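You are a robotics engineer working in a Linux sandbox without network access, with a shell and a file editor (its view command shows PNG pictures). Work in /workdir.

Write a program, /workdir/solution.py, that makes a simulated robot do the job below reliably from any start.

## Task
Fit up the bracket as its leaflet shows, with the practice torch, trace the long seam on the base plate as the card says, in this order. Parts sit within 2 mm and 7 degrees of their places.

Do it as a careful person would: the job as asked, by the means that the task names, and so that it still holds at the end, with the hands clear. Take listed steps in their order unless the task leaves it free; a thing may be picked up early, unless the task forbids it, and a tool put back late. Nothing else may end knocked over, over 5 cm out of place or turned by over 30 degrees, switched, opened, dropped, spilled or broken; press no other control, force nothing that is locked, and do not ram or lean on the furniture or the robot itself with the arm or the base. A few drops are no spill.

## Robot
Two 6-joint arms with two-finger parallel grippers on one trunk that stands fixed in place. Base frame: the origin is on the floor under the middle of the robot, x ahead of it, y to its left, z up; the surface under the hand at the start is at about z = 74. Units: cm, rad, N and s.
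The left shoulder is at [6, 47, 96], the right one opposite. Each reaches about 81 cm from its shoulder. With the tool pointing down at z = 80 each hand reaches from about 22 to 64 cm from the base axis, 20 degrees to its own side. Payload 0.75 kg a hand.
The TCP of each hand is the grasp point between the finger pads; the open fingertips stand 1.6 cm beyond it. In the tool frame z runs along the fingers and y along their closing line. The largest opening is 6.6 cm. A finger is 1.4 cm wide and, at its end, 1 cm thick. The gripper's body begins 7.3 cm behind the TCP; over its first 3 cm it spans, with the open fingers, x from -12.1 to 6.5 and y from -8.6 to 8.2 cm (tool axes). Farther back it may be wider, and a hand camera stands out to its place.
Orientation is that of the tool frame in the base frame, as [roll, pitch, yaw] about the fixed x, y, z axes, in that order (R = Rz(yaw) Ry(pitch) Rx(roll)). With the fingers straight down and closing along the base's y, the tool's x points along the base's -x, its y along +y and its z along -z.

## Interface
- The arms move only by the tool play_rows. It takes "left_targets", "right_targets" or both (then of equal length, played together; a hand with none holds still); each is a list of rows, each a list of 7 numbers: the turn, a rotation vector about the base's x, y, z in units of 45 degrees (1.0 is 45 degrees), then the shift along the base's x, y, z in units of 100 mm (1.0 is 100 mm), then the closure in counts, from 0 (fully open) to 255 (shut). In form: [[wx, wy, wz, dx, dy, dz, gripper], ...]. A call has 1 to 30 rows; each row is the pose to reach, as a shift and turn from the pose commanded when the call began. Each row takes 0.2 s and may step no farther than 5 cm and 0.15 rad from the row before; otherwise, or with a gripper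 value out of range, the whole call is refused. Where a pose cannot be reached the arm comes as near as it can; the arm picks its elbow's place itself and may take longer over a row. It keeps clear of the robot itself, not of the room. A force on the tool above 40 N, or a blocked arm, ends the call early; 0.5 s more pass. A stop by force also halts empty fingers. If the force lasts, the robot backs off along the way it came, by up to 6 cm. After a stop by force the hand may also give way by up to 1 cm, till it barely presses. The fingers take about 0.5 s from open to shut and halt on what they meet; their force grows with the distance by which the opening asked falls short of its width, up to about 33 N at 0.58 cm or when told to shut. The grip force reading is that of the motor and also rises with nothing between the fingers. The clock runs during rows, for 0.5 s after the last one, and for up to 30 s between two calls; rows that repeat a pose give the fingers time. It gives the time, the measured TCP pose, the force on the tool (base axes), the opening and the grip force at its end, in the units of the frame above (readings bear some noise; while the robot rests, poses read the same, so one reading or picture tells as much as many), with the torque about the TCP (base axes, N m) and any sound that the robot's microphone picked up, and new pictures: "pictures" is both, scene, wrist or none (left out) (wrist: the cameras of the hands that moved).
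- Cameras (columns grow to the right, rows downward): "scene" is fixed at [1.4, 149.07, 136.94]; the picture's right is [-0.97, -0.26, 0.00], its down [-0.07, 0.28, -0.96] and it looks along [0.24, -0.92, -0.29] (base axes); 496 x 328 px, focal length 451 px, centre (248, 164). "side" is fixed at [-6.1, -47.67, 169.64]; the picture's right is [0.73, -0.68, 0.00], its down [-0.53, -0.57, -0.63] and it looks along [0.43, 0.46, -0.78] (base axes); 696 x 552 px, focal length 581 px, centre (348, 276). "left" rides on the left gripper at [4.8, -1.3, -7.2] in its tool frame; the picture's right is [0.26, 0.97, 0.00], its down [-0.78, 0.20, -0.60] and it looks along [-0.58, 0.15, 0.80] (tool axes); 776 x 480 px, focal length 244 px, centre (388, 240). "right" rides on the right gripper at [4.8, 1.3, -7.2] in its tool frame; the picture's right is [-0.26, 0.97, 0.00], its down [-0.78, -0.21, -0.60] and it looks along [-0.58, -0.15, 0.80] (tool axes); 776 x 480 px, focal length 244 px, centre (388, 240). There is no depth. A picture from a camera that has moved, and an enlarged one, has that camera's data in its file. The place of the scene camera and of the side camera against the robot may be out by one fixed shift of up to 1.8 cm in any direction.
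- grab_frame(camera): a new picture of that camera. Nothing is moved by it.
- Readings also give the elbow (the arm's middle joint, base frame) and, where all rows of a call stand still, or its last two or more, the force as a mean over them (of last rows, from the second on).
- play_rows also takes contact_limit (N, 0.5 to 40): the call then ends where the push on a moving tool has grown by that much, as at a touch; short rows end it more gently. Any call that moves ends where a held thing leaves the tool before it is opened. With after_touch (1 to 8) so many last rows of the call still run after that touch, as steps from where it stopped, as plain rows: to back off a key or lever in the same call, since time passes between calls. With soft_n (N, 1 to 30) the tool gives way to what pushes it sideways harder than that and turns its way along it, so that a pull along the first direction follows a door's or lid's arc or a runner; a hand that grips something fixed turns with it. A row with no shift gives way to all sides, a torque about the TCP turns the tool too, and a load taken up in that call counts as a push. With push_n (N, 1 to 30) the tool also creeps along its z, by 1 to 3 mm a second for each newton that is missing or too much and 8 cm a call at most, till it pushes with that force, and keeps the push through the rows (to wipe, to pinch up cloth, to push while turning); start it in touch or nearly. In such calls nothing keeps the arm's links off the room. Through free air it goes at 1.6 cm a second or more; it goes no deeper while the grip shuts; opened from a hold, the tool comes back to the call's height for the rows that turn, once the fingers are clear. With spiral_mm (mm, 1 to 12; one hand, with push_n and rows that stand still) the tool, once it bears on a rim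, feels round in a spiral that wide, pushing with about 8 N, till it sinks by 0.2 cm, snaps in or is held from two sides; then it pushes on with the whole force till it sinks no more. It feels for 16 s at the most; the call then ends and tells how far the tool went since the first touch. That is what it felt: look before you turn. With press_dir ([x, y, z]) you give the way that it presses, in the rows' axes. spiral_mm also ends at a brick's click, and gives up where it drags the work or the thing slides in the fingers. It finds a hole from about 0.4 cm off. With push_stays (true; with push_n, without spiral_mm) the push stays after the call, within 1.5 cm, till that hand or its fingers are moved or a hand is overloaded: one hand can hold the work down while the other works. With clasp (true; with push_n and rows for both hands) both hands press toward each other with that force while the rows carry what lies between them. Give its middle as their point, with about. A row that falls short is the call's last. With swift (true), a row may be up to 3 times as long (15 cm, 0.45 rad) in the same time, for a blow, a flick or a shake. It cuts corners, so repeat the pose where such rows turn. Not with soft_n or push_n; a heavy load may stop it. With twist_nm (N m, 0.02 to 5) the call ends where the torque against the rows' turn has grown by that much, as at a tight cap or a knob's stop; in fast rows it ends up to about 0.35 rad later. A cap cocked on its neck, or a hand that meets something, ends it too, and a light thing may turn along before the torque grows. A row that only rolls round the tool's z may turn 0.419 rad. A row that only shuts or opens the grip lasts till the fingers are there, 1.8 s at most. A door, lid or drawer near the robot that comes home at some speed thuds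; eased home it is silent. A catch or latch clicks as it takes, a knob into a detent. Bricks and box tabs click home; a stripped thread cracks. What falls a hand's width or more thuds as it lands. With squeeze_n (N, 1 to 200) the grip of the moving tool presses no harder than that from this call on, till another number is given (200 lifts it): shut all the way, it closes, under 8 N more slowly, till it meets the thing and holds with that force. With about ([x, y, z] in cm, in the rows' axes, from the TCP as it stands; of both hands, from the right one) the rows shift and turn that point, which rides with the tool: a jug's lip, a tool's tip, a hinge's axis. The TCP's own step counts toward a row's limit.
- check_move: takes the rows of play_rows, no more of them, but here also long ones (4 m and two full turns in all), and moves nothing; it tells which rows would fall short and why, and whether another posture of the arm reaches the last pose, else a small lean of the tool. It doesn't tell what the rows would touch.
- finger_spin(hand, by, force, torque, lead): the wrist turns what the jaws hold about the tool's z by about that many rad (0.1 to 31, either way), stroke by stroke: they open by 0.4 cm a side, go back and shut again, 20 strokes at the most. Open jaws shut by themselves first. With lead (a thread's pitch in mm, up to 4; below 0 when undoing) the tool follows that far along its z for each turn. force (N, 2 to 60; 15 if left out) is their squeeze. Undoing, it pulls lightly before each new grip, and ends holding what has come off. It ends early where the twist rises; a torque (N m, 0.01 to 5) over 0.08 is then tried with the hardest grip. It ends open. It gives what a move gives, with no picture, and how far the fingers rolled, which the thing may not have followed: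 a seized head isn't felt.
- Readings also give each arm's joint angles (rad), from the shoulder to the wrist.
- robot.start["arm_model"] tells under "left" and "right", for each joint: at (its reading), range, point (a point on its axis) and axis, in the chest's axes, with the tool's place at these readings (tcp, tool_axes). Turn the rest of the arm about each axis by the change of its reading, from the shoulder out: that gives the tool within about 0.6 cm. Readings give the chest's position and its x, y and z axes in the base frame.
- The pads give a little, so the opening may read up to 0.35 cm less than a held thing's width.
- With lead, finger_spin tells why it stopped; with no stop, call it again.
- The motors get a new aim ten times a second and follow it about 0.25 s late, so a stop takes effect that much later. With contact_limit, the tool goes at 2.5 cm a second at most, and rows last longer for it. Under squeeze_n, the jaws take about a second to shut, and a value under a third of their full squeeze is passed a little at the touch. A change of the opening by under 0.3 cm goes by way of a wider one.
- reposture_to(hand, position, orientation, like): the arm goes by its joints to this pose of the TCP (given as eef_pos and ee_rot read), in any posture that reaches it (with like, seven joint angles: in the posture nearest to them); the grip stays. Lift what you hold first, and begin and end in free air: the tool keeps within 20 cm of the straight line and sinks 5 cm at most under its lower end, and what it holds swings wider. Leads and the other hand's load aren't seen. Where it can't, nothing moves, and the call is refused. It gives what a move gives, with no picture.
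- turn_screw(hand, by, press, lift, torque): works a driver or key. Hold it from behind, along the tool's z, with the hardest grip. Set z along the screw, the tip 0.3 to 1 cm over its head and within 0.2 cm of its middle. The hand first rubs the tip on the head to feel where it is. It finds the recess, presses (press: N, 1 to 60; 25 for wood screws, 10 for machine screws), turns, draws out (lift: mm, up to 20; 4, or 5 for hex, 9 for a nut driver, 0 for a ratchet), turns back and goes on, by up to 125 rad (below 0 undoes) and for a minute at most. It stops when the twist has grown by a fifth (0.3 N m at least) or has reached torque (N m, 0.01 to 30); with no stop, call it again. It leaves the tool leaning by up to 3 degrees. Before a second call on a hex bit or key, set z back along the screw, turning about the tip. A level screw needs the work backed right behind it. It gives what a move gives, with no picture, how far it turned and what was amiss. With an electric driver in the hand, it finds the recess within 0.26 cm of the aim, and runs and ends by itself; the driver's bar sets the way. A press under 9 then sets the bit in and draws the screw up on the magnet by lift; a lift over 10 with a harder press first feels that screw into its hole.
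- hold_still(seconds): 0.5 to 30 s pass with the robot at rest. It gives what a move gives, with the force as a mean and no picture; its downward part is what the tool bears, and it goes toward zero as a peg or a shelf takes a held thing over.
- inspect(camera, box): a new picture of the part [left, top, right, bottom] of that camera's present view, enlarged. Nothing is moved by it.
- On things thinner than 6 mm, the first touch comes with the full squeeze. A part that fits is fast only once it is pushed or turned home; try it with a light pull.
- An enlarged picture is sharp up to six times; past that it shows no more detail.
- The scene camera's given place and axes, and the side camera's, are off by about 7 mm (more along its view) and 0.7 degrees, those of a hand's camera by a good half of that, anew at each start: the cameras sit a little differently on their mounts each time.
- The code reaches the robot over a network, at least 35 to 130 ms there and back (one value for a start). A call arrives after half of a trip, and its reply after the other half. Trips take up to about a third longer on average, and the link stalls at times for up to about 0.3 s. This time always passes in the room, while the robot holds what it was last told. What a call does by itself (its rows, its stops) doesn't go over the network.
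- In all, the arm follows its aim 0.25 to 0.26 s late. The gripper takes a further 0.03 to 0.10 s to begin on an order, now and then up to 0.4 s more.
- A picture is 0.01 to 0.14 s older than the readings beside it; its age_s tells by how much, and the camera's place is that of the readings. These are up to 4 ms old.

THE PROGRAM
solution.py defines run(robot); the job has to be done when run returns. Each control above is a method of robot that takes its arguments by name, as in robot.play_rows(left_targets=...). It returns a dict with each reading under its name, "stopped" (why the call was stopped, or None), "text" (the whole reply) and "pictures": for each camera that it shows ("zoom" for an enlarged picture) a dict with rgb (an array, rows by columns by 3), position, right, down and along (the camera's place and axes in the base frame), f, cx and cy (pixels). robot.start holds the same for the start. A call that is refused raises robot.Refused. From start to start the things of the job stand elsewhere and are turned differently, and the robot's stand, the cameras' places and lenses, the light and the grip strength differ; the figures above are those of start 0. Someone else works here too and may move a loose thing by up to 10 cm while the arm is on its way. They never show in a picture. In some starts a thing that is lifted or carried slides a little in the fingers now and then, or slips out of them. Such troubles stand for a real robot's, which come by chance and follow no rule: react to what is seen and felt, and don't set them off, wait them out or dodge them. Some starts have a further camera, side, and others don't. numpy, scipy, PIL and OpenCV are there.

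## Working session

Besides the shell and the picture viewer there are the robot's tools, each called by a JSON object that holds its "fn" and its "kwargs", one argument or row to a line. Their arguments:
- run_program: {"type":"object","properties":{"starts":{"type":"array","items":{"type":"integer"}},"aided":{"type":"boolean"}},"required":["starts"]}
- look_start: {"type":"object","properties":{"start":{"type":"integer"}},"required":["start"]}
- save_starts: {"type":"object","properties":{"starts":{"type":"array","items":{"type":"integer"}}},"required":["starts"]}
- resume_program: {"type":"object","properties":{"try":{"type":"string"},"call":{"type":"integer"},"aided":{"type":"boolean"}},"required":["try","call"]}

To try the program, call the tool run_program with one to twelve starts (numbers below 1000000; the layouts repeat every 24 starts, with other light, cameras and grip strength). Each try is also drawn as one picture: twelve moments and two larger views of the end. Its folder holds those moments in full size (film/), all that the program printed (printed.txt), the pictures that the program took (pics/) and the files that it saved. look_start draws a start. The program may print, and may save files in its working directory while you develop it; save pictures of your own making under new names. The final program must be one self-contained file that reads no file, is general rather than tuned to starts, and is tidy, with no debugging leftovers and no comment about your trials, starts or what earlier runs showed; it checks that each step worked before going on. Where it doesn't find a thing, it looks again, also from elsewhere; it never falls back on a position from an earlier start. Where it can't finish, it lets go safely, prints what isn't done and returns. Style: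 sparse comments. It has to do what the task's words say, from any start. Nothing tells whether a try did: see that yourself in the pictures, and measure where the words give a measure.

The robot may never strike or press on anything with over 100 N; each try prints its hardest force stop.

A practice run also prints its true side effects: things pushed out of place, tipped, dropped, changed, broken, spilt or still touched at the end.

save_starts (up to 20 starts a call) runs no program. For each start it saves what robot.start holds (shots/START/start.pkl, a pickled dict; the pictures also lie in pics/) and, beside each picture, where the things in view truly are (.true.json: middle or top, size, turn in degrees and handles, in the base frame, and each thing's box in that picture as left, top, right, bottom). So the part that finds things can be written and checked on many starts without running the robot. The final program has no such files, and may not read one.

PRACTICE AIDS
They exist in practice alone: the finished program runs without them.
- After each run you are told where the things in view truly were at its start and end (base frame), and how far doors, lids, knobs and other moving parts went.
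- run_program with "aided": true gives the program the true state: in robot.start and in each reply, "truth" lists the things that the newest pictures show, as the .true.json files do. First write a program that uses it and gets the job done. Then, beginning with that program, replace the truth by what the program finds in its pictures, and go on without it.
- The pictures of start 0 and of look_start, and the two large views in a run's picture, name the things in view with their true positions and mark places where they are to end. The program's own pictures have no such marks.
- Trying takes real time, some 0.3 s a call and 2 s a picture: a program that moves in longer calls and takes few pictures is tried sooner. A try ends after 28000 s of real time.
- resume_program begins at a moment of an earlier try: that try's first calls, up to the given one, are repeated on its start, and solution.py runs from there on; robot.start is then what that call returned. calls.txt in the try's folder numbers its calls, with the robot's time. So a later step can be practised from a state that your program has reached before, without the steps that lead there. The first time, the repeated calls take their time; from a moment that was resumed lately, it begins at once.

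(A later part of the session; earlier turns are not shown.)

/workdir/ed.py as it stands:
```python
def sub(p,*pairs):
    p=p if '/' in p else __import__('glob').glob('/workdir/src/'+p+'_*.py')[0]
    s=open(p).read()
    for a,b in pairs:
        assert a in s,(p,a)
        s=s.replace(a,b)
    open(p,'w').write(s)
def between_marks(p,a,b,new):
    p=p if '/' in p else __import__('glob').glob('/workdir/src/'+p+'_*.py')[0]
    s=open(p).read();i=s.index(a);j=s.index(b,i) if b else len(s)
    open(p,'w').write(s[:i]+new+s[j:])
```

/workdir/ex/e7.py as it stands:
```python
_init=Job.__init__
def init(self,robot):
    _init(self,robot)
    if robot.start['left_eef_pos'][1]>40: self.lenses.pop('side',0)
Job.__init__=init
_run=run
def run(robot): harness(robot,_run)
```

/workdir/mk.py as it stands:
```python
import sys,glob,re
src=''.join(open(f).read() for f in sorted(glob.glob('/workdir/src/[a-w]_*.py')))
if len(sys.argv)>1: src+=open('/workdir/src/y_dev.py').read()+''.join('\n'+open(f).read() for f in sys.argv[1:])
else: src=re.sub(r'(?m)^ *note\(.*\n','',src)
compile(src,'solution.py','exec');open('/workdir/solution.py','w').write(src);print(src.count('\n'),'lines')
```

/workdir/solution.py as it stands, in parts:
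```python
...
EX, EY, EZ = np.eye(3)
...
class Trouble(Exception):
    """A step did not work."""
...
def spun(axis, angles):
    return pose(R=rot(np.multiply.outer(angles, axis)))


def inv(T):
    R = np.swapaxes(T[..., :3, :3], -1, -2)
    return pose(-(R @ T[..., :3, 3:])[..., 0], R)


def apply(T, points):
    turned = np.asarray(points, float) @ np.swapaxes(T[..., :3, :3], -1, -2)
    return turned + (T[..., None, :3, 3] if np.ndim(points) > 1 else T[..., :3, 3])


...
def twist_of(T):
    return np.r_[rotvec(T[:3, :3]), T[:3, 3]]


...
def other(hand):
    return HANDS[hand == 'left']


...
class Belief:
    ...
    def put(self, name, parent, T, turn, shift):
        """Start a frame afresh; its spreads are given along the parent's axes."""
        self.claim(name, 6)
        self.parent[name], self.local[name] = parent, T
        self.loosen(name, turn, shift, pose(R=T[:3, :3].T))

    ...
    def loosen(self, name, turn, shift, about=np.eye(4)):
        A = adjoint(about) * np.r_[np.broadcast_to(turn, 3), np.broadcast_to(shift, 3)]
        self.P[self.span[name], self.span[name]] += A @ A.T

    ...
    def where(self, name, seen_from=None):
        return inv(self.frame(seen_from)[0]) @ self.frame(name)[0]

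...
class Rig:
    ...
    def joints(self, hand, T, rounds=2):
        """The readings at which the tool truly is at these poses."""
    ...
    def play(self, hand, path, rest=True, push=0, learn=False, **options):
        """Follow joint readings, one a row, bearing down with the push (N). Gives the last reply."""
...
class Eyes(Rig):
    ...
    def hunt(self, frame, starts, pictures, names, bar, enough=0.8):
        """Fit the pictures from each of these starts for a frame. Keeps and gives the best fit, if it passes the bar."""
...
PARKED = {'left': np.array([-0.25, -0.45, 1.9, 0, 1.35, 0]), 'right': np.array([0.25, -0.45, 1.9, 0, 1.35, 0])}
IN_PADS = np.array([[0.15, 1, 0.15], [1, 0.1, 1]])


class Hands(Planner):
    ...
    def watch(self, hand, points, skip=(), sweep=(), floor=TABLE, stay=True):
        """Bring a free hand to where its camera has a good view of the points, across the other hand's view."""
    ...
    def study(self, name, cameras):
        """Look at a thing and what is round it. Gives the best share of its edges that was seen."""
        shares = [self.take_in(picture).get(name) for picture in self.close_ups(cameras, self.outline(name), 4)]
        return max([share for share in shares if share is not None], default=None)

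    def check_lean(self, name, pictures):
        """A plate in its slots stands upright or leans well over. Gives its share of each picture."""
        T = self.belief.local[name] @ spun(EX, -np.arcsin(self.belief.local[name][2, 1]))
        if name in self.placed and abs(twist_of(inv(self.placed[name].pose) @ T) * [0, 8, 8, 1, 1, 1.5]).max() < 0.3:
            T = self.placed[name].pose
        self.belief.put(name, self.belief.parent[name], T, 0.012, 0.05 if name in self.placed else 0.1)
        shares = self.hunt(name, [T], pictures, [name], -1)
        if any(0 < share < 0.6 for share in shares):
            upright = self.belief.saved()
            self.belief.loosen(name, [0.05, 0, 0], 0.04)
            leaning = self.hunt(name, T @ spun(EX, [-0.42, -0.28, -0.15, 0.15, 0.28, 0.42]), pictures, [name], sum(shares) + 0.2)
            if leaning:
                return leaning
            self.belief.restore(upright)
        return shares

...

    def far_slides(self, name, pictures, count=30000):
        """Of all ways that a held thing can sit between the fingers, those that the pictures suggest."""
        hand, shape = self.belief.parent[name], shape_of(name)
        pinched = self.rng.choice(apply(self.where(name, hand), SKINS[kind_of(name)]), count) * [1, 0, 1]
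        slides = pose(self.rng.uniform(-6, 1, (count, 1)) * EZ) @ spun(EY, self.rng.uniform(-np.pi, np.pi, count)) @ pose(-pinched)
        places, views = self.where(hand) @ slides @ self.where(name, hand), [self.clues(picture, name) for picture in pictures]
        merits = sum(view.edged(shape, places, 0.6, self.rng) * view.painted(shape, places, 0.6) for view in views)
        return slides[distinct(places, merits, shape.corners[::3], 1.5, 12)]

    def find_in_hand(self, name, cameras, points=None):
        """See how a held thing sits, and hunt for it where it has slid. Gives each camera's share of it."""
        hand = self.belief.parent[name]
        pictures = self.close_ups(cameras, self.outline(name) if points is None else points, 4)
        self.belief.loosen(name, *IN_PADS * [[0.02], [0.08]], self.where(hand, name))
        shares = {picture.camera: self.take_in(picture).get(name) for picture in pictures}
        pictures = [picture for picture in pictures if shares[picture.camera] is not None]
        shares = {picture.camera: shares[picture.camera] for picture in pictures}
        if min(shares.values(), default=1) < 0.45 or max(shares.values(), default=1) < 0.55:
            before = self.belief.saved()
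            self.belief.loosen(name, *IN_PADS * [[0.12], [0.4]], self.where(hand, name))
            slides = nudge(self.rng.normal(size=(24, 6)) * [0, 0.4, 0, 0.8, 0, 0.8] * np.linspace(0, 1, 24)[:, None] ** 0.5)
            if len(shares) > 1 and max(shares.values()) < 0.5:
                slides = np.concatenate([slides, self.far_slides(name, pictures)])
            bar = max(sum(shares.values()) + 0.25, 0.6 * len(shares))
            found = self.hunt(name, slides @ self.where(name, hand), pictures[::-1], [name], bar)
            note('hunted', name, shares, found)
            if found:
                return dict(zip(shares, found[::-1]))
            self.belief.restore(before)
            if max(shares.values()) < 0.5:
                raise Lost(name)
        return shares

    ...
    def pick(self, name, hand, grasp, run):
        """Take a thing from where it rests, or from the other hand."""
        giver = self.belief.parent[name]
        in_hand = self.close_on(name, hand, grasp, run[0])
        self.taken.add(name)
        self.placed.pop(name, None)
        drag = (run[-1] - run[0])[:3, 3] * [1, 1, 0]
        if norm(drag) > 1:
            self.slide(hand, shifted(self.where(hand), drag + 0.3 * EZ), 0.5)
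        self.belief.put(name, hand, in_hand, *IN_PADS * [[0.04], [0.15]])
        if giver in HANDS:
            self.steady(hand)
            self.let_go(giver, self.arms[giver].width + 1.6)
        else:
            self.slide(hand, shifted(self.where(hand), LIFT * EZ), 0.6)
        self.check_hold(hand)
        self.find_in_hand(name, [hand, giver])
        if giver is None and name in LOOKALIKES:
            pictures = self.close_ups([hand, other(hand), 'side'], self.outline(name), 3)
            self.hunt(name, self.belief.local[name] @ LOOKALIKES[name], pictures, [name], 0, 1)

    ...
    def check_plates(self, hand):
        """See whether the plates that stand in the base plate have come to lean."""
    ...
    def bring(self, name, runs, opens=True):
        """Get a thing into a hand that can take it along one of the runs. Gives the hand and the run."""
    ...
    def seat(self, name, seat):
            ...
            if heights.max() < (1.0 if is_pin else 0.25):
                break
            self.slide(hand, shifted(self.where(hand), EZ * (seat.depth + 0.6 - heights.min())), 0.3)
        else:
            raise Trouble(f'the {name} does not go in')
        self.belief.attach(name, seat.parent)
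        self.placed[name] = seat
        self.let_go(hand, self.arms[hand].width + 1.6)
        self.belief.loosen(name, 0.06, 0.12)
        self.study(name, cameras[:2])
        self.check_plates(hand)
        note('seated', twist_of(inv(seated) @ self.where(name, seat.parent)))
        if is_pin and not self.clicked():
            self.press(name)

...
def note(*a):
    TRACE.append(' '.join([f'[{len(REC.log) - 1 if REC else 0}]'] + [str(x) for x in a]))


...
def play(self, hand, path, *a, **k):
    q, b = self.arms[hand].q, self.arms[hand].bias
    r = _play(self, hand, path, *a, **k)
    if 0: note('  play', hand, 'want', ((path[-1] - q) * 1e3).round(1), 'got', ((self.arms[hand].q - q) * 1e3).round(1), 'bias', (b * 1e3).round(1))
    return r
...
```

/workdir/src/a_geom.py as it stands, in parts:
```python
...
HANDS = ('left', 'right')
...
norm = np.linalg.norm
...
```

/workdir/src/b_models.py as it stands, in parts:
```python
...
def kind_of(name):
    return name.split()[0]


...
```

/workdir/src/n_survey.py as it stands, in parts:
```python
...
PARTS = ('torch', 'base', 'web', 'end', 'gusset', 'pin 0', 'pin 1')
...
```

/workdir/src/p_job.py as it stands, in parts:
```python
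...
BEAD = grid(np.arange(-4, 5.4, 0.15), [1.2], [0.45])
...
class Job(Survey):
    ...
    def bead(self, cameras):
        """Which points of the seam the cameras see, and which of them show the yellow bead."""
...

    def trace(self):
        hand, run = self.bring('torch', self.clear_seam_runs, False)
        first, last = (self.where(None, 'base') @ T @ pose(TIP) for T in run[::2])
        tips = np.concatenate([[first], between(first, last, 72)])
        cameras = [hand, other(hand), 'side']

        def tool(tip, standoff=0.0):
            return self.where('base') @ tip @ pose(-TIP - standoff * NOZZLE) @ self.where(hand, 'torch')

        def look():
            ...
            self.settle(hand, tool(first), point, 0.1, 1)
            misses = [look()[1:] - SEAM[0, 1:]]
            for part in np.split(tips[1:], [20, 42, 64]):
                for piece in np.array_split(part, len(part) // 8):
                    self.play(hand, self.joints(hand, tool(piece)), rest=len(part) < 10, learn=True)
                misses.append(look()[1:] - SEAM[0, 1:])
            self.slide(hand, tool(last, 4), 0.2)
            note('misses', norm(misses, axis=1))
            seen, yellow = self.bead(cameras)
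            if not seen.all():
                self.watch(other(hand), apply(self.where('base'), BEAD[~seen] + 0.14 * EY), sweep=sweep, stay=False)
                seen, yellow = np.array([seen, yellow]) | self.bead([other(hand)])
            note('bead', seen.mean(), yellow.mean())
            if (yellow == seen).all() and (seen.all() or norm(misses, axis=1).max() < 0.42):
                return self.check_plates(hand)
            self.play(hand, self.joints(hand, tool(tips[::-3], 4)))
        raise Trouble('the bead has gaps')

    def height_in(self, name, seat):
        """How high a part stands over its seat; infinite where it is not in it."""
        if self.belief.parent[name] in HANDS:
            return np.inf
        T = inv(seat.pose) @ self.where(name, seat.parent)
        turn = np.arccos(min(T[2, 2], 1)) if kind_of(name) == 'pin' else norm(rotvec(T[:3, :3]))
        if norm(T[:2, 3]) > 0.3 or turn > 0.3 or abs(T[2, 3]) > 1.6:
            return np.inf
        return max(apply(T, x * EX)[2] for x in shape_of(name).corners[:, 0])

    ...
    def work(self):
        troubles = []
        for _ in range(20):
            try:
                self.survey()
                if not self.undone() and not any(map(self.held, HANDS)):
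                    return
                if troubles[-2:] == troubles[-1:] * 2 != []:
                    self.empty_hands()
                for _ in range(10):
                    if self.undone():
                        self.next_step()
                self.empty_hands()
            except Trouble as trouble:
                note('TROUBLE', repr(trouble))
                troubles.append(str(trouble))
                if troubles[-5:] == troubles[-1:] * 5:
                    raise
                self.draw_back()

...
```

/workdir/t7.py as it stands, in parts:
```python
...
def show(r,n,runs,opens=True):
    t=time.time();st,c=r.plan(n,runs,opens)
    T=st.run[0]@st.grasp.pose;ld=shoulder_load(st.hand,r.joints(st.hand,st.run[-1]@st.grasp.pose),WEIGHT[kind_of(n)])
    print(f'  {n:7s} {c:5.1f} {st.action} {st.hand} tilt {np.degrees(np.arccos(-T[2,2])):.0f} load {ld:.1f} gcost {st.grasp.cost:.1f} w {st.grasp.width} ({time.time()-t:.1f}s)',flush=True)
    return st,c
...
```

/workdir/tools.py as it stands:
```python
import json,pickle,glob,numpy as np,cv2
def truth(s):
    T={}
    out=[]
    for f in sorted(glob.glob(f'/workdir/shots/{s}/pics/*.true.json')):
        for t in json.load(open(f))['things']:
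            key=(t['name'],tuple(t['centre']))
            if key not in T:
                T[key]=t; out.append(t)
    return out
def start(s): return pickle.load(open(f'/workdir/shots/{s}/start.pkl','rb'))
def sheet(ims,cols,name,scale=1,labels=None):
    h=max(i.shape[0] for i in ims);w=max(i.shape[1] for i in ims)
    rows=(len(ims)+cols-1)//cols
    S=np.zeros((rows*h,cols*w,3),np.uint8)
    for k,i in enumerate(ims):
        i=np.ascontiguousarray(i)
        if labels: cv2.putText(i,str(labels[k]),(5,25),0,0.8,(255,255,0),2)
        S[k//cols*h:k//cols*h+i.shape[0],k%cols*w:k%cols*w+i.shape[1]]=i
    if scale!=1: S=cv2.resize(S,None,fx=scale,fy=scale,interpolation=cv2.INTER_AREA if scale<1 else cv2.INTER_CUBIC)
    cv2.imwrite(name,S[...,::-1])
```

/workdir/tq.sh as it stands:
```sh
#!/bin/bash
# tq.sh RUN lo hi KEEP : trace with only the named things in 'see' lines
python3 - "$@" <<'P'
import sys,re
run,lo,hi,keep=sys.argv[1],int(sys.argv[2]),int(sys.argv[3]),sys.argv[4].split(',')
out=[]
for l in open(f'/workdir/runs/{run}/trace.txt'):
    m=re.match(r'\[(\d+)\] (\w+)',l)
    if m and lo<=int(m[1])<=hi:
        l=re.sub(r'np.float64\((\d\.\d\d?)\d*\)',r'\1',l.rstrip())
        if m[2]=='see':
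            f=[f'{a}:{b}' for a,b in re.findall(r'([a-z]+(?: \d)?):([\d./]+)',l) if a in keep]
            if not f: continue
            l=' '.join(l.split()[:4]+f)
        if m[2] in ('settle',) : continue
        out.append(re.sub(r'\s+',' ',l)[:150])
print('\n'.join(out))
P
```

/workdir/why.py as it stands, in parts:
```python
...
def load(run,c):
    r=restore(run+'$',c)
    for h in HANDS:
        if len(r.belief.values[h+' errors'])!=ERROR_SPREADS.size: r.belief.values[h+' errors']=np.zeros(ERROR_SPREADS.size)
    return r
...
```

View /tmp/a.png

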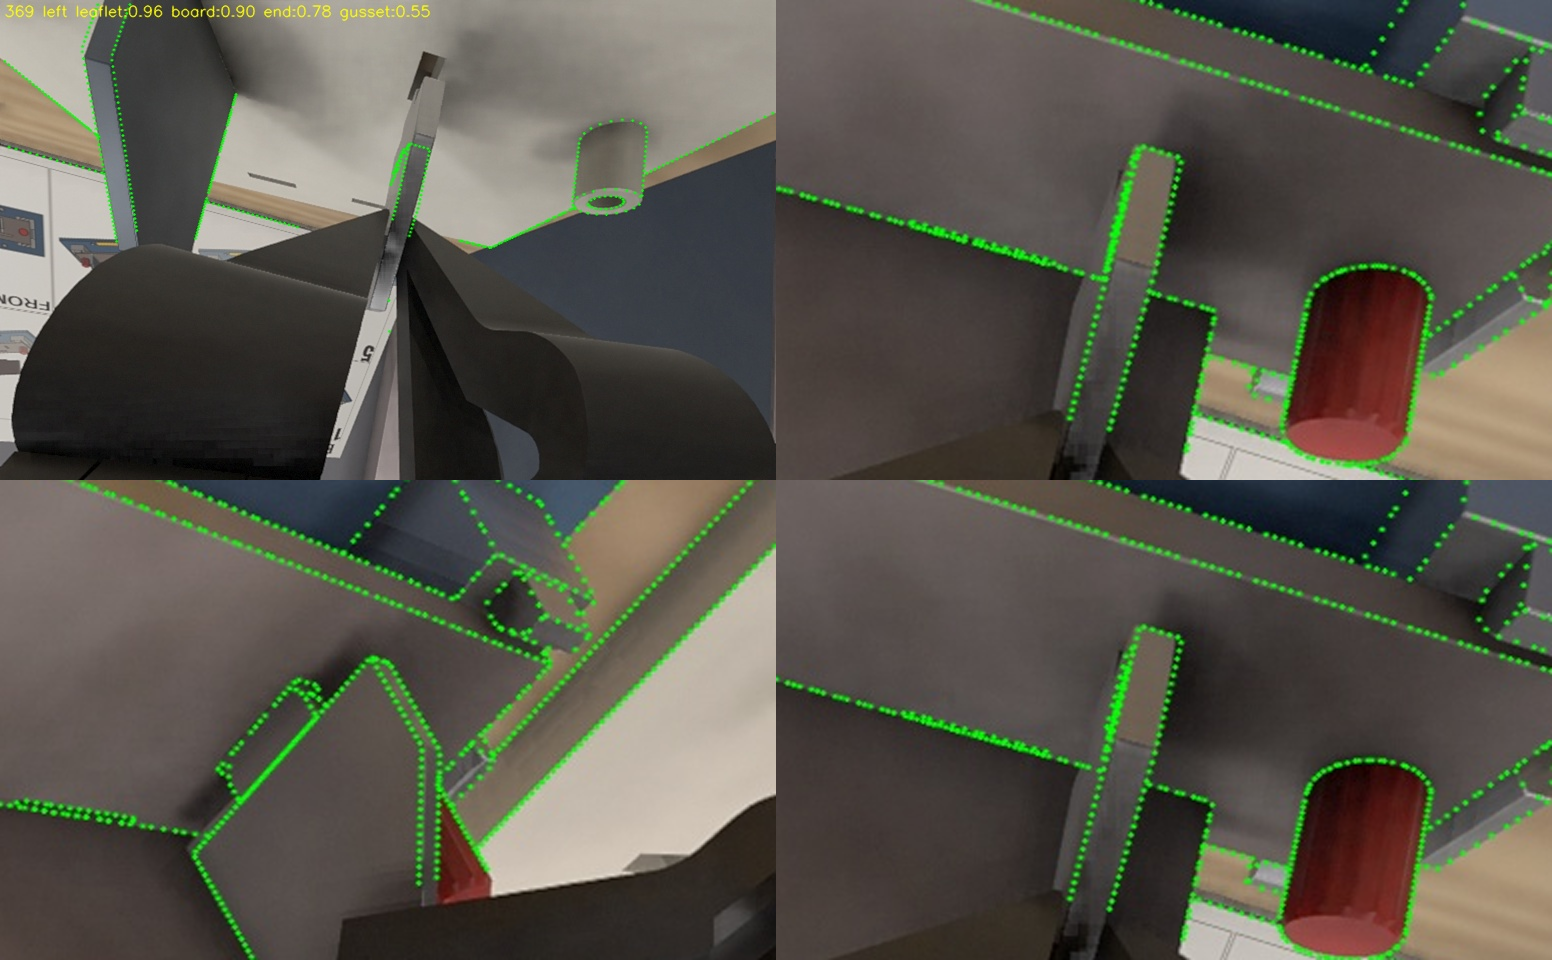

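```bash
cd /workdir && cat > tilt.py <<'E'
from dv import *
import sys,collections
out=collections.defaultdict(list)
for d in sorted(sum((glob.glob(f'runs/{a}*') for a in sys.argv[1:]),[])):
    S=pickle.load(open(d+'/states.pkl','rb'))
    for name in PARTS:
        cur=None;segs=[]
        for c in sorted(S):
            b=S[c]['belief'];p=b['parent'].get(name)
            if p in HANDS and name in S[c]['things']:
                if cur is None or cur[0]!=p: cur=[p,[]];segs.append(cur)
                cur[1].append((c,b['local'][name],S[c]['arms'][p]['width']))
            else: cur=None
        for p,v in segs:
            k=abs(v[0][1][1,:3]).argmax()
            t=[abs(T[1,2]) if kind_of(name)=='pin' and k!=2 else norm(T[[0,2],k]) for c,T,w in v]
            out[kind_of(name),round(v[0][2])].append((round(max(t),3),round(t[-1],3),d[5:],v[0][0]))
for k,v in sorted(out.items()): print(k,len(v),'median',np.median([x[1] for x in v]),[(float(a),float(b),c,e) for a,b,c,e in sorted(v)[-3:]])
E
python3 tilt.py 033 034; grep -E "plan web|hunted web|STEP|slide .* miss" runs/034_start105/trace.txt | awk -F'[][]' '$2>=240 && $2<=318' | grep -v slide| cut -c1-150
```

```text
('base', 1) 1 median 0.003 [(0.003, 0.003, '034_start101', 167)]
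('base', 6) 33 median 0.005 [(0.008, 0.008, '033_start105', 95), (0.008, 0.008, '033_start20', 93), (0.014, 0.014, '033_start96', 183)]
('end', 0) 15 median 0.003 [(0.006, 0.006, '034_start111', 400), (0.007, 0.003, '034_start97', 405), (0.011, 0.003, '033_start105', 420)]
('end', 5) 9 median 0.006 [(0.012, 0.011, '033_start104', 359), (0.02, 0.018, '033_start20', 583), (0.036, 0.006, '033_start103', 386)]
('gusset', 0) 34 median 0.004 [(0.015, 0.013, '033_start103', 341), (0.017, 0.004, '034_start111', 341), (0.113, 0.112, '034_start110', 369)]
('gusset', 4) 2 median 0.006 [(0.002, 0.001, '034_start110', 651), (0.011, 0.011, '034_start110', 594)]
('pin', 1) 2 median 0.0015 [(0.002, 0.002, '033_start20', 153), (0.003, 0.001, '033_start98', 197)]
('pin', 2) 45 median 0.002 [(0.007, 0.007, '034_start107', 116), (0.009, 0.008, '033_start105', 234), (0.01, 0.01, '033_start106', 161)]
('pin', 4) 1 median 0.002 [(0.002, 0.002, '034_start111', 213)]
('torch', 3) 17 median 0.003 [(0.01, 0.005, '034_start107', 380), (0.01, 0.008, '033_start103', 431), (0.018, 0.004, '034_start111', 442)]
('torch', 4) 10 median 0.0055 [(0.011, 0.007, '034_start105', 480), (0.014, 0.007, '033_start20', 623), (0.014, 0.014, '034_start97', 447)]
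('web', 0) 35 median 0.004 [(0.013, 0.007, '033_start96', 327), (0.017, 0.014, '033_start103', 285), (0.024, 0.007, '034_start105', 227)]
('web', 1) 1 median 0.006 [(0.012, 0.006, '033_start105', 298)]
('web', 6) 2 median 0.096 [(0.003, 0.003, '033_start20', 237), (0.189, 0.189, '033_start20', 337)]
[272] STEP web
[272] plan web 3.3 pick right w0.5 c1.7 z[-0.71  0.   -0.71] p[2.58 0.   5.48] 
[281] plan web 0.8 finish right w0.5 cinf z[-0.75 -0.01 -0.67] p[2.75 0.07 5.27] 
[297] hunted web {'right': np.float64(0.8416036918202721), 'left': np.float64(0.39844547611824466)} None
[305] STEP web
[318] STEP gusset
```

```bash
cd /workdir && sed -n 1,93p src/d_belief.py | grep -A9 -E "def (put|loosen)"; bash tq.sh 034_start105 256 318 web | cut -c1-120
```

```text
    def put(self, name, parent, T, turn, shift):
        """Start a frame afresh; its spreads are given along the parent's axes."""
        self.claim(name, 6)
        self.parent[name], self.local[name] = parent, T
        self.loosen(name, turn, shift, pose(R=T[:3, :3].T))

    def fix(self, name, parent, T):
        self.parent[name], self.local[name] = parent, T

    def unknowns(self, name, size):
--
    def loosen(self, name, turn, shift, about=np.eye(4)):
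        A = adjoint(about) * np.r_[np.broadcast_to(turn, 3), np.broadcast_to(shift, 3)]
        self.P[self.span[name], self.span[name]] += A @ A.T

    def frame(self, name, step=None):
        """The pose of a frame, and the base-frame twist that each error gives it."""
        if name is None:
            return np.eye(4), np.zeros((6, len(self.P)))
        T, J = self.frame(self.parent[name], step)
        T = T @ self.local[name]
[258] over [0. 0.04 0.21]
[260] slide right miss [-0. 0.04 0.1 ] F[-4. -1.3 -2.5]
[260] sink 0 0.27 [-4. -1.3 -2.5]
[261] slide right miss [0.07 0.04 0.12] F[-7.2 -2.3 -0.6]
[261] sink 0 0.04 [-7.2 -2.3 -0.6]
[262] slide right miss [0.04 0.03 0.23] F[ 0.5 -0.6 -1. ]
[262] sink 0 0.03 [ 0.5 -0.6 -1. ]
[264] see right x1.0 web:0.79/0.10
[264] see left x1.6 web:0.74/0.04
[264] down [-0.04 0.03 -0.01] 0.015874256347992156 [ 0.5 -0.6 -1. ]
[266] grip right 2.1 -> 2.08 F[ 0. -0.5 0.4]
[267] slide right miss [-0.04 -0.05 -0.07] F[0.9 1.2 0.2]
[269] see right x1.3 web:0.78/0.19
[269] see left x1.6 web:0.34/0.03
[272] see left x1.9 web:0.32/0.00
[272] see side x5.7 web:0.75/0.06
[272] see right x1.6 web:0.80/0.13
[272] hunt web ['web'] [0.44 0.76 0.79] [ 0.08 -0. 1. ]
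[272] hunt web ['web'] None [ 0.08 -0. 1. ] (1.3s)
[272] seated [ 0. 0.08 -0.01 -0.12 -0.02 -0.25]
[272] STEP web
[272] plan web 3.3 pick right w0.5 c1.7 z[-0.71 0. -0.71] p[2.58 0. 5.48]
[273] grip right 2.1 -> 2.11 F[-3.4 -0.1 -0.3]
[274] travel right [ 58.04 -20.32 84.69] tilt 50 q[0.23 0.86 1.17 0.98 1.11 1.3 ]
[275] see right x1.3 web:0.75/0.06
[276] slide right miss [0.07 0.03 0.15] F[ 0. 1. -0.8]
[277] see right x1.3 web:0.77/0.02
[278] slide right miss [-0.02 0.08 -0.02] F[-1.8 -0.4 -0.9]
[279] grip right 0.0 -> 0.48 F[ 4.5 1.1 -0.3]
[280] slide right miss [ 0.04 -0.04 -0.2 ] F[ 2.1 0.9 -4.9]
[281] see right x1.0 web:0.79/0.06
[281] plan web 0.8 finish right w0.5 cinf z[-0.75 -0.01 -0.67] p[2.75 0.07 5.27]
[282] travel right [ 58.21 -17.09 85.68] tilt 48 q[0.29 0.89 1.06 0.93 1.12 1.43]
[282] watch left dist 20
[283] see right x1.0 web:0.80/0.04
[286] see right x1.0 web:0.80/0.02
[286] see left x1.6 web:0.49/0.02
[286] see side x4.6 web:0.75/0.12
[287] slide right miss [-0.09 0.01 0.03] F[ 0.3 -0.7 -1.2]
[288] slide right miss [ 0.07 -0.04 -0.07] F[ 0.8 0.3 -3.3]
[290] see right x1.0 web:0.82/0.06
[290] see left x1.6 web:0.51/0.10
[291] over [0.06 0.04 0.23]
[293] slide right miss [-0.11 -0.05 0.03] F[-1.9 -0.8 -0.7]
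[293] sink 0 0.3 [-1.9 -0.8 -0.7]
[294] slide right miss [0.02 0.01 0.24] F[-6.6 -1.6 -1.1]
[294] sink 0 0.19 [-6.6 -1.6 -1.1]
[295] slide right miss [-0.03 0.02 -0. ] F[-6. -3. 1.3]
[295] sink 4 -0.17 [-6. -3. 1.3]
[297] see right x1.0 web:0.84/0.07
[297] see left x1.6 web:0.40/0.01
[297] hunt web ['web'] None [ 0.75 -0.01 -0.66] (5.8s)
[297] hunted web {'right': 0.84, 'left': 0.39} None
[297] down [ 0.03 -0.06 -0.22] -0.179597762630776 [-6. -3. 1.3]
[299] grip right 2.1 -> 2.08 F[ 4.9 0.5 -1. ]
[300] slide right miss [ 0.06 -0.06 0.03] F[ 3. 1. -0.2]
[302] see right x1.3 web:0.80/0.21
[302] see left x1.6 web:0.40/0.03
[305] see left x1.9 web:0.19/0.00
[305] see side x5.7 web:0.70/0.12
[305] see right x1.6 web:0.79/0.10
[305] hunt web ['web'] [0.39 0.74 0.8 ] [ 0.08 -0. 1. ]
[305] hunt web ['web'] None [ 0.08 -0. 1. ] (1.3s)
[305] seated [ 0. 0.08 -0. -0.08 -0.04 -0.39]
[305] STEP web
[306] grip right 4.3 -> 4.29 F[0.9 0.5 0.4]
[307] travel right [ 58.2 -19.67 85.79] tilt 45 q[0.26 0.85 1.12 0.87 1.13 1.42]
[308] see right x1.4 web:0.78/0.03
[309] slide right miss [-0.03 0.03 -0.08] F[-0.8 0.4 -0.4]
[310] see right x1.3 web:0.78/0.03
[311] slide right miss [0.01 0.08 0.01] F[ 2.5 0.4 -0.1]
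[312] grip right 0.0 -> 0.5 F[-1.7 -0.1 -0.1]
[314] grip right 4.3 -> 4.27 F[ 5.1 1. -1.5]
[315] slide right miss [-0.02 -0.06 -0.04] F[ 2.3 0. -0.6]
[318] see left x1.9 web:0.76/0.06
[318] see side x5.8 web:0.72/0.05
[318] see right x1.6 web:0.75/0.03
[318] hunt web ['web'] [0.76 0.71 0.75] [-0. 0. 1.]
[318] STEP gusset
[318] plan gusset 5.5 pick left w0.5 c1.1 z[-0. 0. -1.] p[1.05 0. 4.45] (3.4s)
```

```bash
cd /workdir && python3 - <<'E'
from tools import *
import glob
fs=[f'runs/034_start105/{f}' for f in ('o0269_left.jpg','o0269_right.jpg','o0272_side.jpg','o0318_left.jpg')]
sheet([cv2.imread(f)[...,::-1] for f in fs],2,'/tmp/a.png',1)
L=pickle.load(open('runs/034_start105/log.pkl','rb'))
for c in (263,264,268,269,272,275,297,302,318): print(c,[(t['centre'],t['yaw'],t.get('tilt'),t.get('foot_top_z')) for t in L[c][2].get('truth',[]) if 'web' in t['name']])
E
```

```text
263 [([58.3, -13.6, 80.1], -90.0, 0, [76.8, 83.4])]
264 [([58.3, -13.6, 80.1], -90.0, 0, [76.8, 83.4])]
268 [([58.2, -13.6, 80.1], -90.0, 0, [76.8, 83.4])]
269 [([58.2, -13.6, 80.1], -90.0, 0, [76.8, 83.4])]
272 [([58.2, -13.6, 80.1], -90.0, 0, [76.8, 83.4])]
275 [([58.2, -13.6, 80.1], -90.0, 0, [76.8, 83.4])]
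297 [([58.2, -13.5, 80.4], -90.0, 2, [76.8, 83.9])]
302 [([58.2, -13.6, 80.1], -90.0, 0, [76.8, 83.4])]
318 [([58.2, -13.6, 80.1], -90.0, 0, [76.8, 83.4])]
```

View /tmp/a.png

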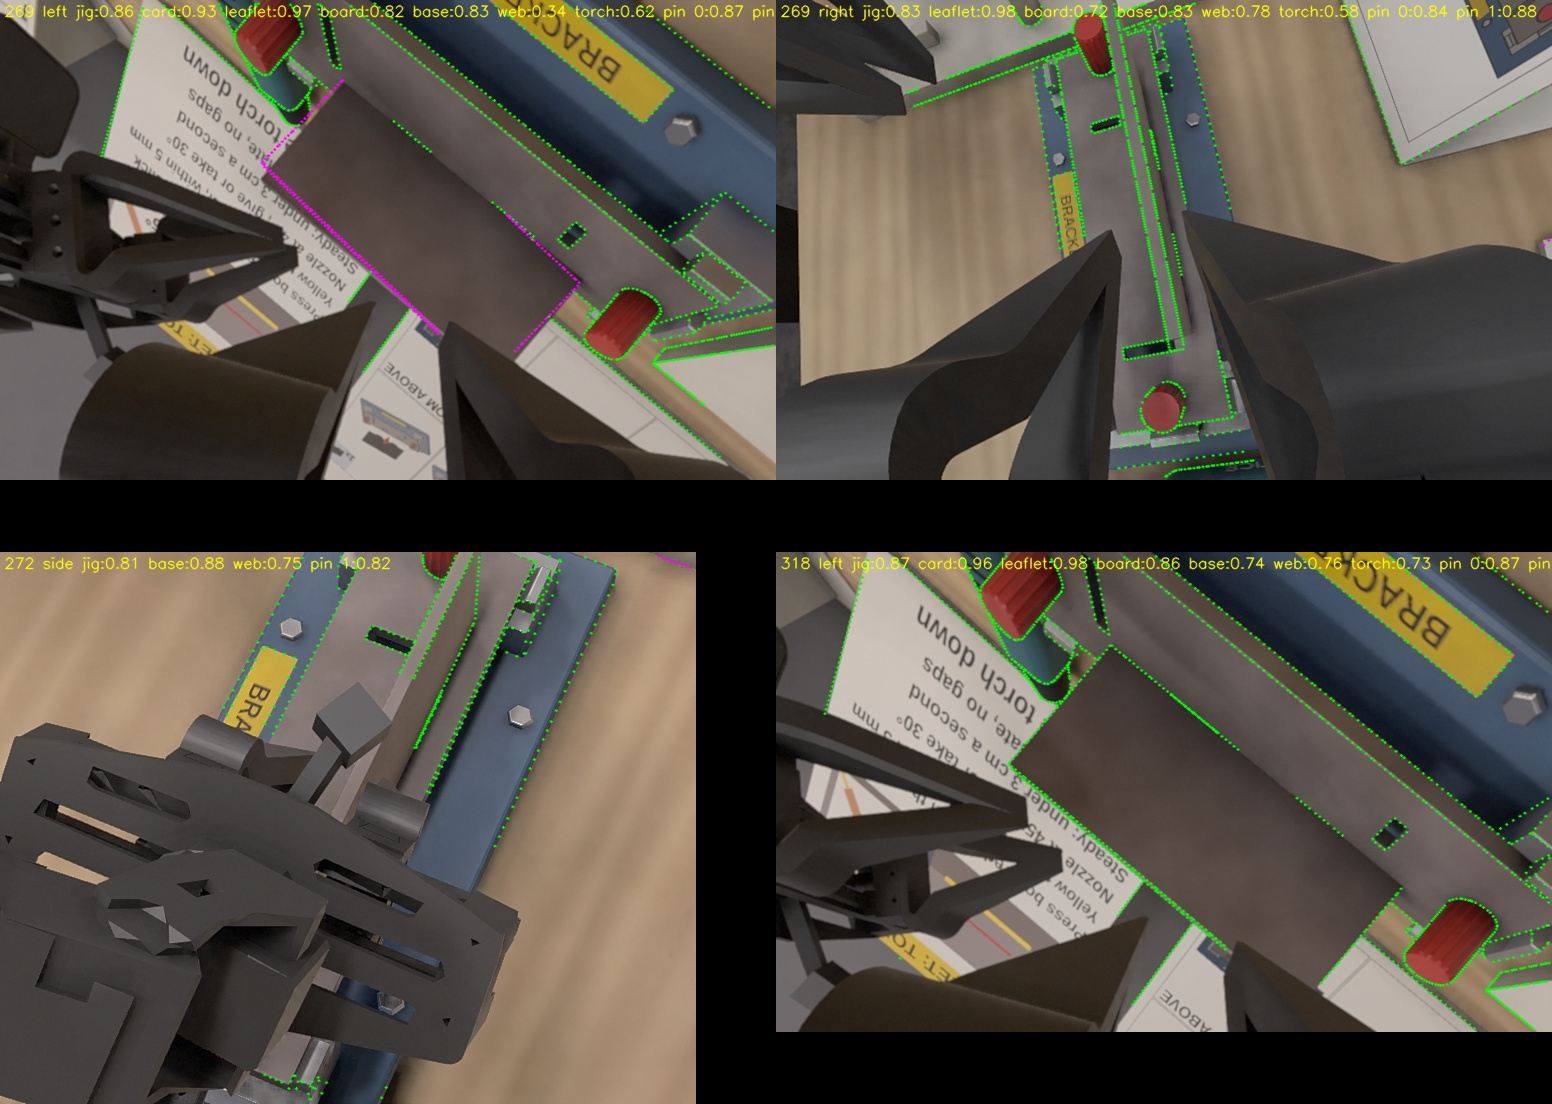

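```bash
cd /workdir && cat > /tmp/e1.py <<'E'
import sys; sys.path.insert(0,'/workdir')
from ed import *
sub('m',
("""IN_PADS = np.array([[0.15, 1, 0.15], [1, 0.1, 1]])
""",""),
("""        T = self.belief.local[name] @ spun(EX, -np.arcsin(self.belief.local[name][2, 1]))
        if name in self.placed and abs(twist_of(inv(self.placed[name].pose) @ T) * [0, 8, 8, 1, 1, 1.5]).max() < 0.3:
            T = self.placed[name].pose
        self.belief.put(name, self.belief.parent[name], T, 0.012, 0.05 if name in self.placed else 0.1)
        shares = self.hunt(name, [T], pictures, [name], -1)
""","""        T = now = self.belief.local[name] @ spun(EX, -np.arcsin(self.belief.local[name][2, 1]))
        if name in self.placed:
            T = self.placed[name].pose
        differs = abs(twist_of(inv(T) @ now) * [0, 8, 8, 1, 1, 1.5]).max() > 0.3
        self.belief.put(name, self.belief.parent[name], T, 0.012, 0.05 if name in self.placed else 0.1)
        shares = self.hunt(name, [T, now] if differs else [T], pictures, [name], -1)
"""),
("""    def far_slides(""","""    def allow_slip(self, name, turn, shift):
        \"\"\"A held thing may turn and slide in the plane of the pads. A plate that is held by its faces hardly tilts.\"\"\"
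        hand = self.belief.parent[name]
        tilt = 0.03 if self.arms[hand].width < 0.7 else 0.15
        self.belief.loosen(name, turn * np.array([tilt, 1, tilt]), shift * np.array([1, 0.1, 1]), self.where(hand, name))

    def far_slides("""),
("""        self.belief.loosen(name, *IN_PADS * [[0.02], [0.08]], self.where(hand, name))
""","""        self.allow_slip(name, 0.02, 0.08)
"""),
("""            self.belief.loosen(name, *IN_PADS * [[0.12], [0.4]], self.where(hand, name))
""","""            self.allow_slip(name, 0.12, 0.4)
"""),
("""        self.belief.put(name, hand, in_hand, *IN_PADS * [[0.04], [0.15]])
""","""        self.belief.put(name, hand, in_hand, [0.006, 0.04, 0.006], [0.15, 0.015, 0.15])
"""),
("""        self.belief.loosen(name, 0.06, 0.12)
        self.study(name, cameras[:2])
""","""        self.belief.loosen(name, 0.06, 0.12)
        self.study(name, [other(hand), hand])
"""))
between_marks('p',"            seen, yellow = self.bead(cameras)\n","    def height_in(",'''            if norm(misses, axis=1).max() < 0.47:
                break
            self.play(hand, self.joints(hand, tool(tips[::-3], 4)))
        self.check_plates(hand)

''')
between_marks('p',"    def trace(self):","        hand, run = self.bring('torch'",'''    def check_bead(self):
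        """See that the bead is whole, from more places where some of it does not show."""
        seen, yellow = self.bead([*HANDS, 'side'])
        for hand in HANDS:
            if not yellow.all():
                self.watch(hand, apply(self.where('base'), BEAD[~yellow] + 0.14 * EY), stay=False)
                seen, yellow = np.array([seen, yellow]) | self.bead([hand])
        note('bead', seen.mean(), yellow.mean())
        self.traced = (yellow == seen).all()
        if not self.traced:
            raise Trouble('the bead has gaps')

    def trace(self):
''')
sub('p',("""                    return
                if troubles""","""                    return self.check_bead()
                if troubles"""))
E
python3 /tmp/e1.py; python3 mk.py ex/e7.py; grep -n IN_PADS solution.py; grep -n -A22 "def work" src/p_job.py
```

```text
2621 lines
184:    def work(self):
185-        troubles = []
186-        for _ in range(20):
187-            try:
188-                self.survey()
189-                if not self.undone() and not any(map(self.held, HANDS)):
190-                    return self.check_bead()
191-                if troubles[-2:] == troubles[-1:] * 2 != []:
192-                    self.empty_hands()
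193-                for _ in range(10):
194-                    if self.undone():
195-                        self.next_step()
196-                self.empty_hands()
197-            except Trouble as trouble:
198-                note('TROUBLE', repr(trouble))
199-                troubles.append(str(trouble))
200-                if troubles[-5:] == troubles[-1:] * 5:
201-                    raise
202-                self.draw_back()
203-
204-    def leave(self):
205-        """Lay down what the hands still hold, and take them away."""
206-        for hand in HANDS:
```

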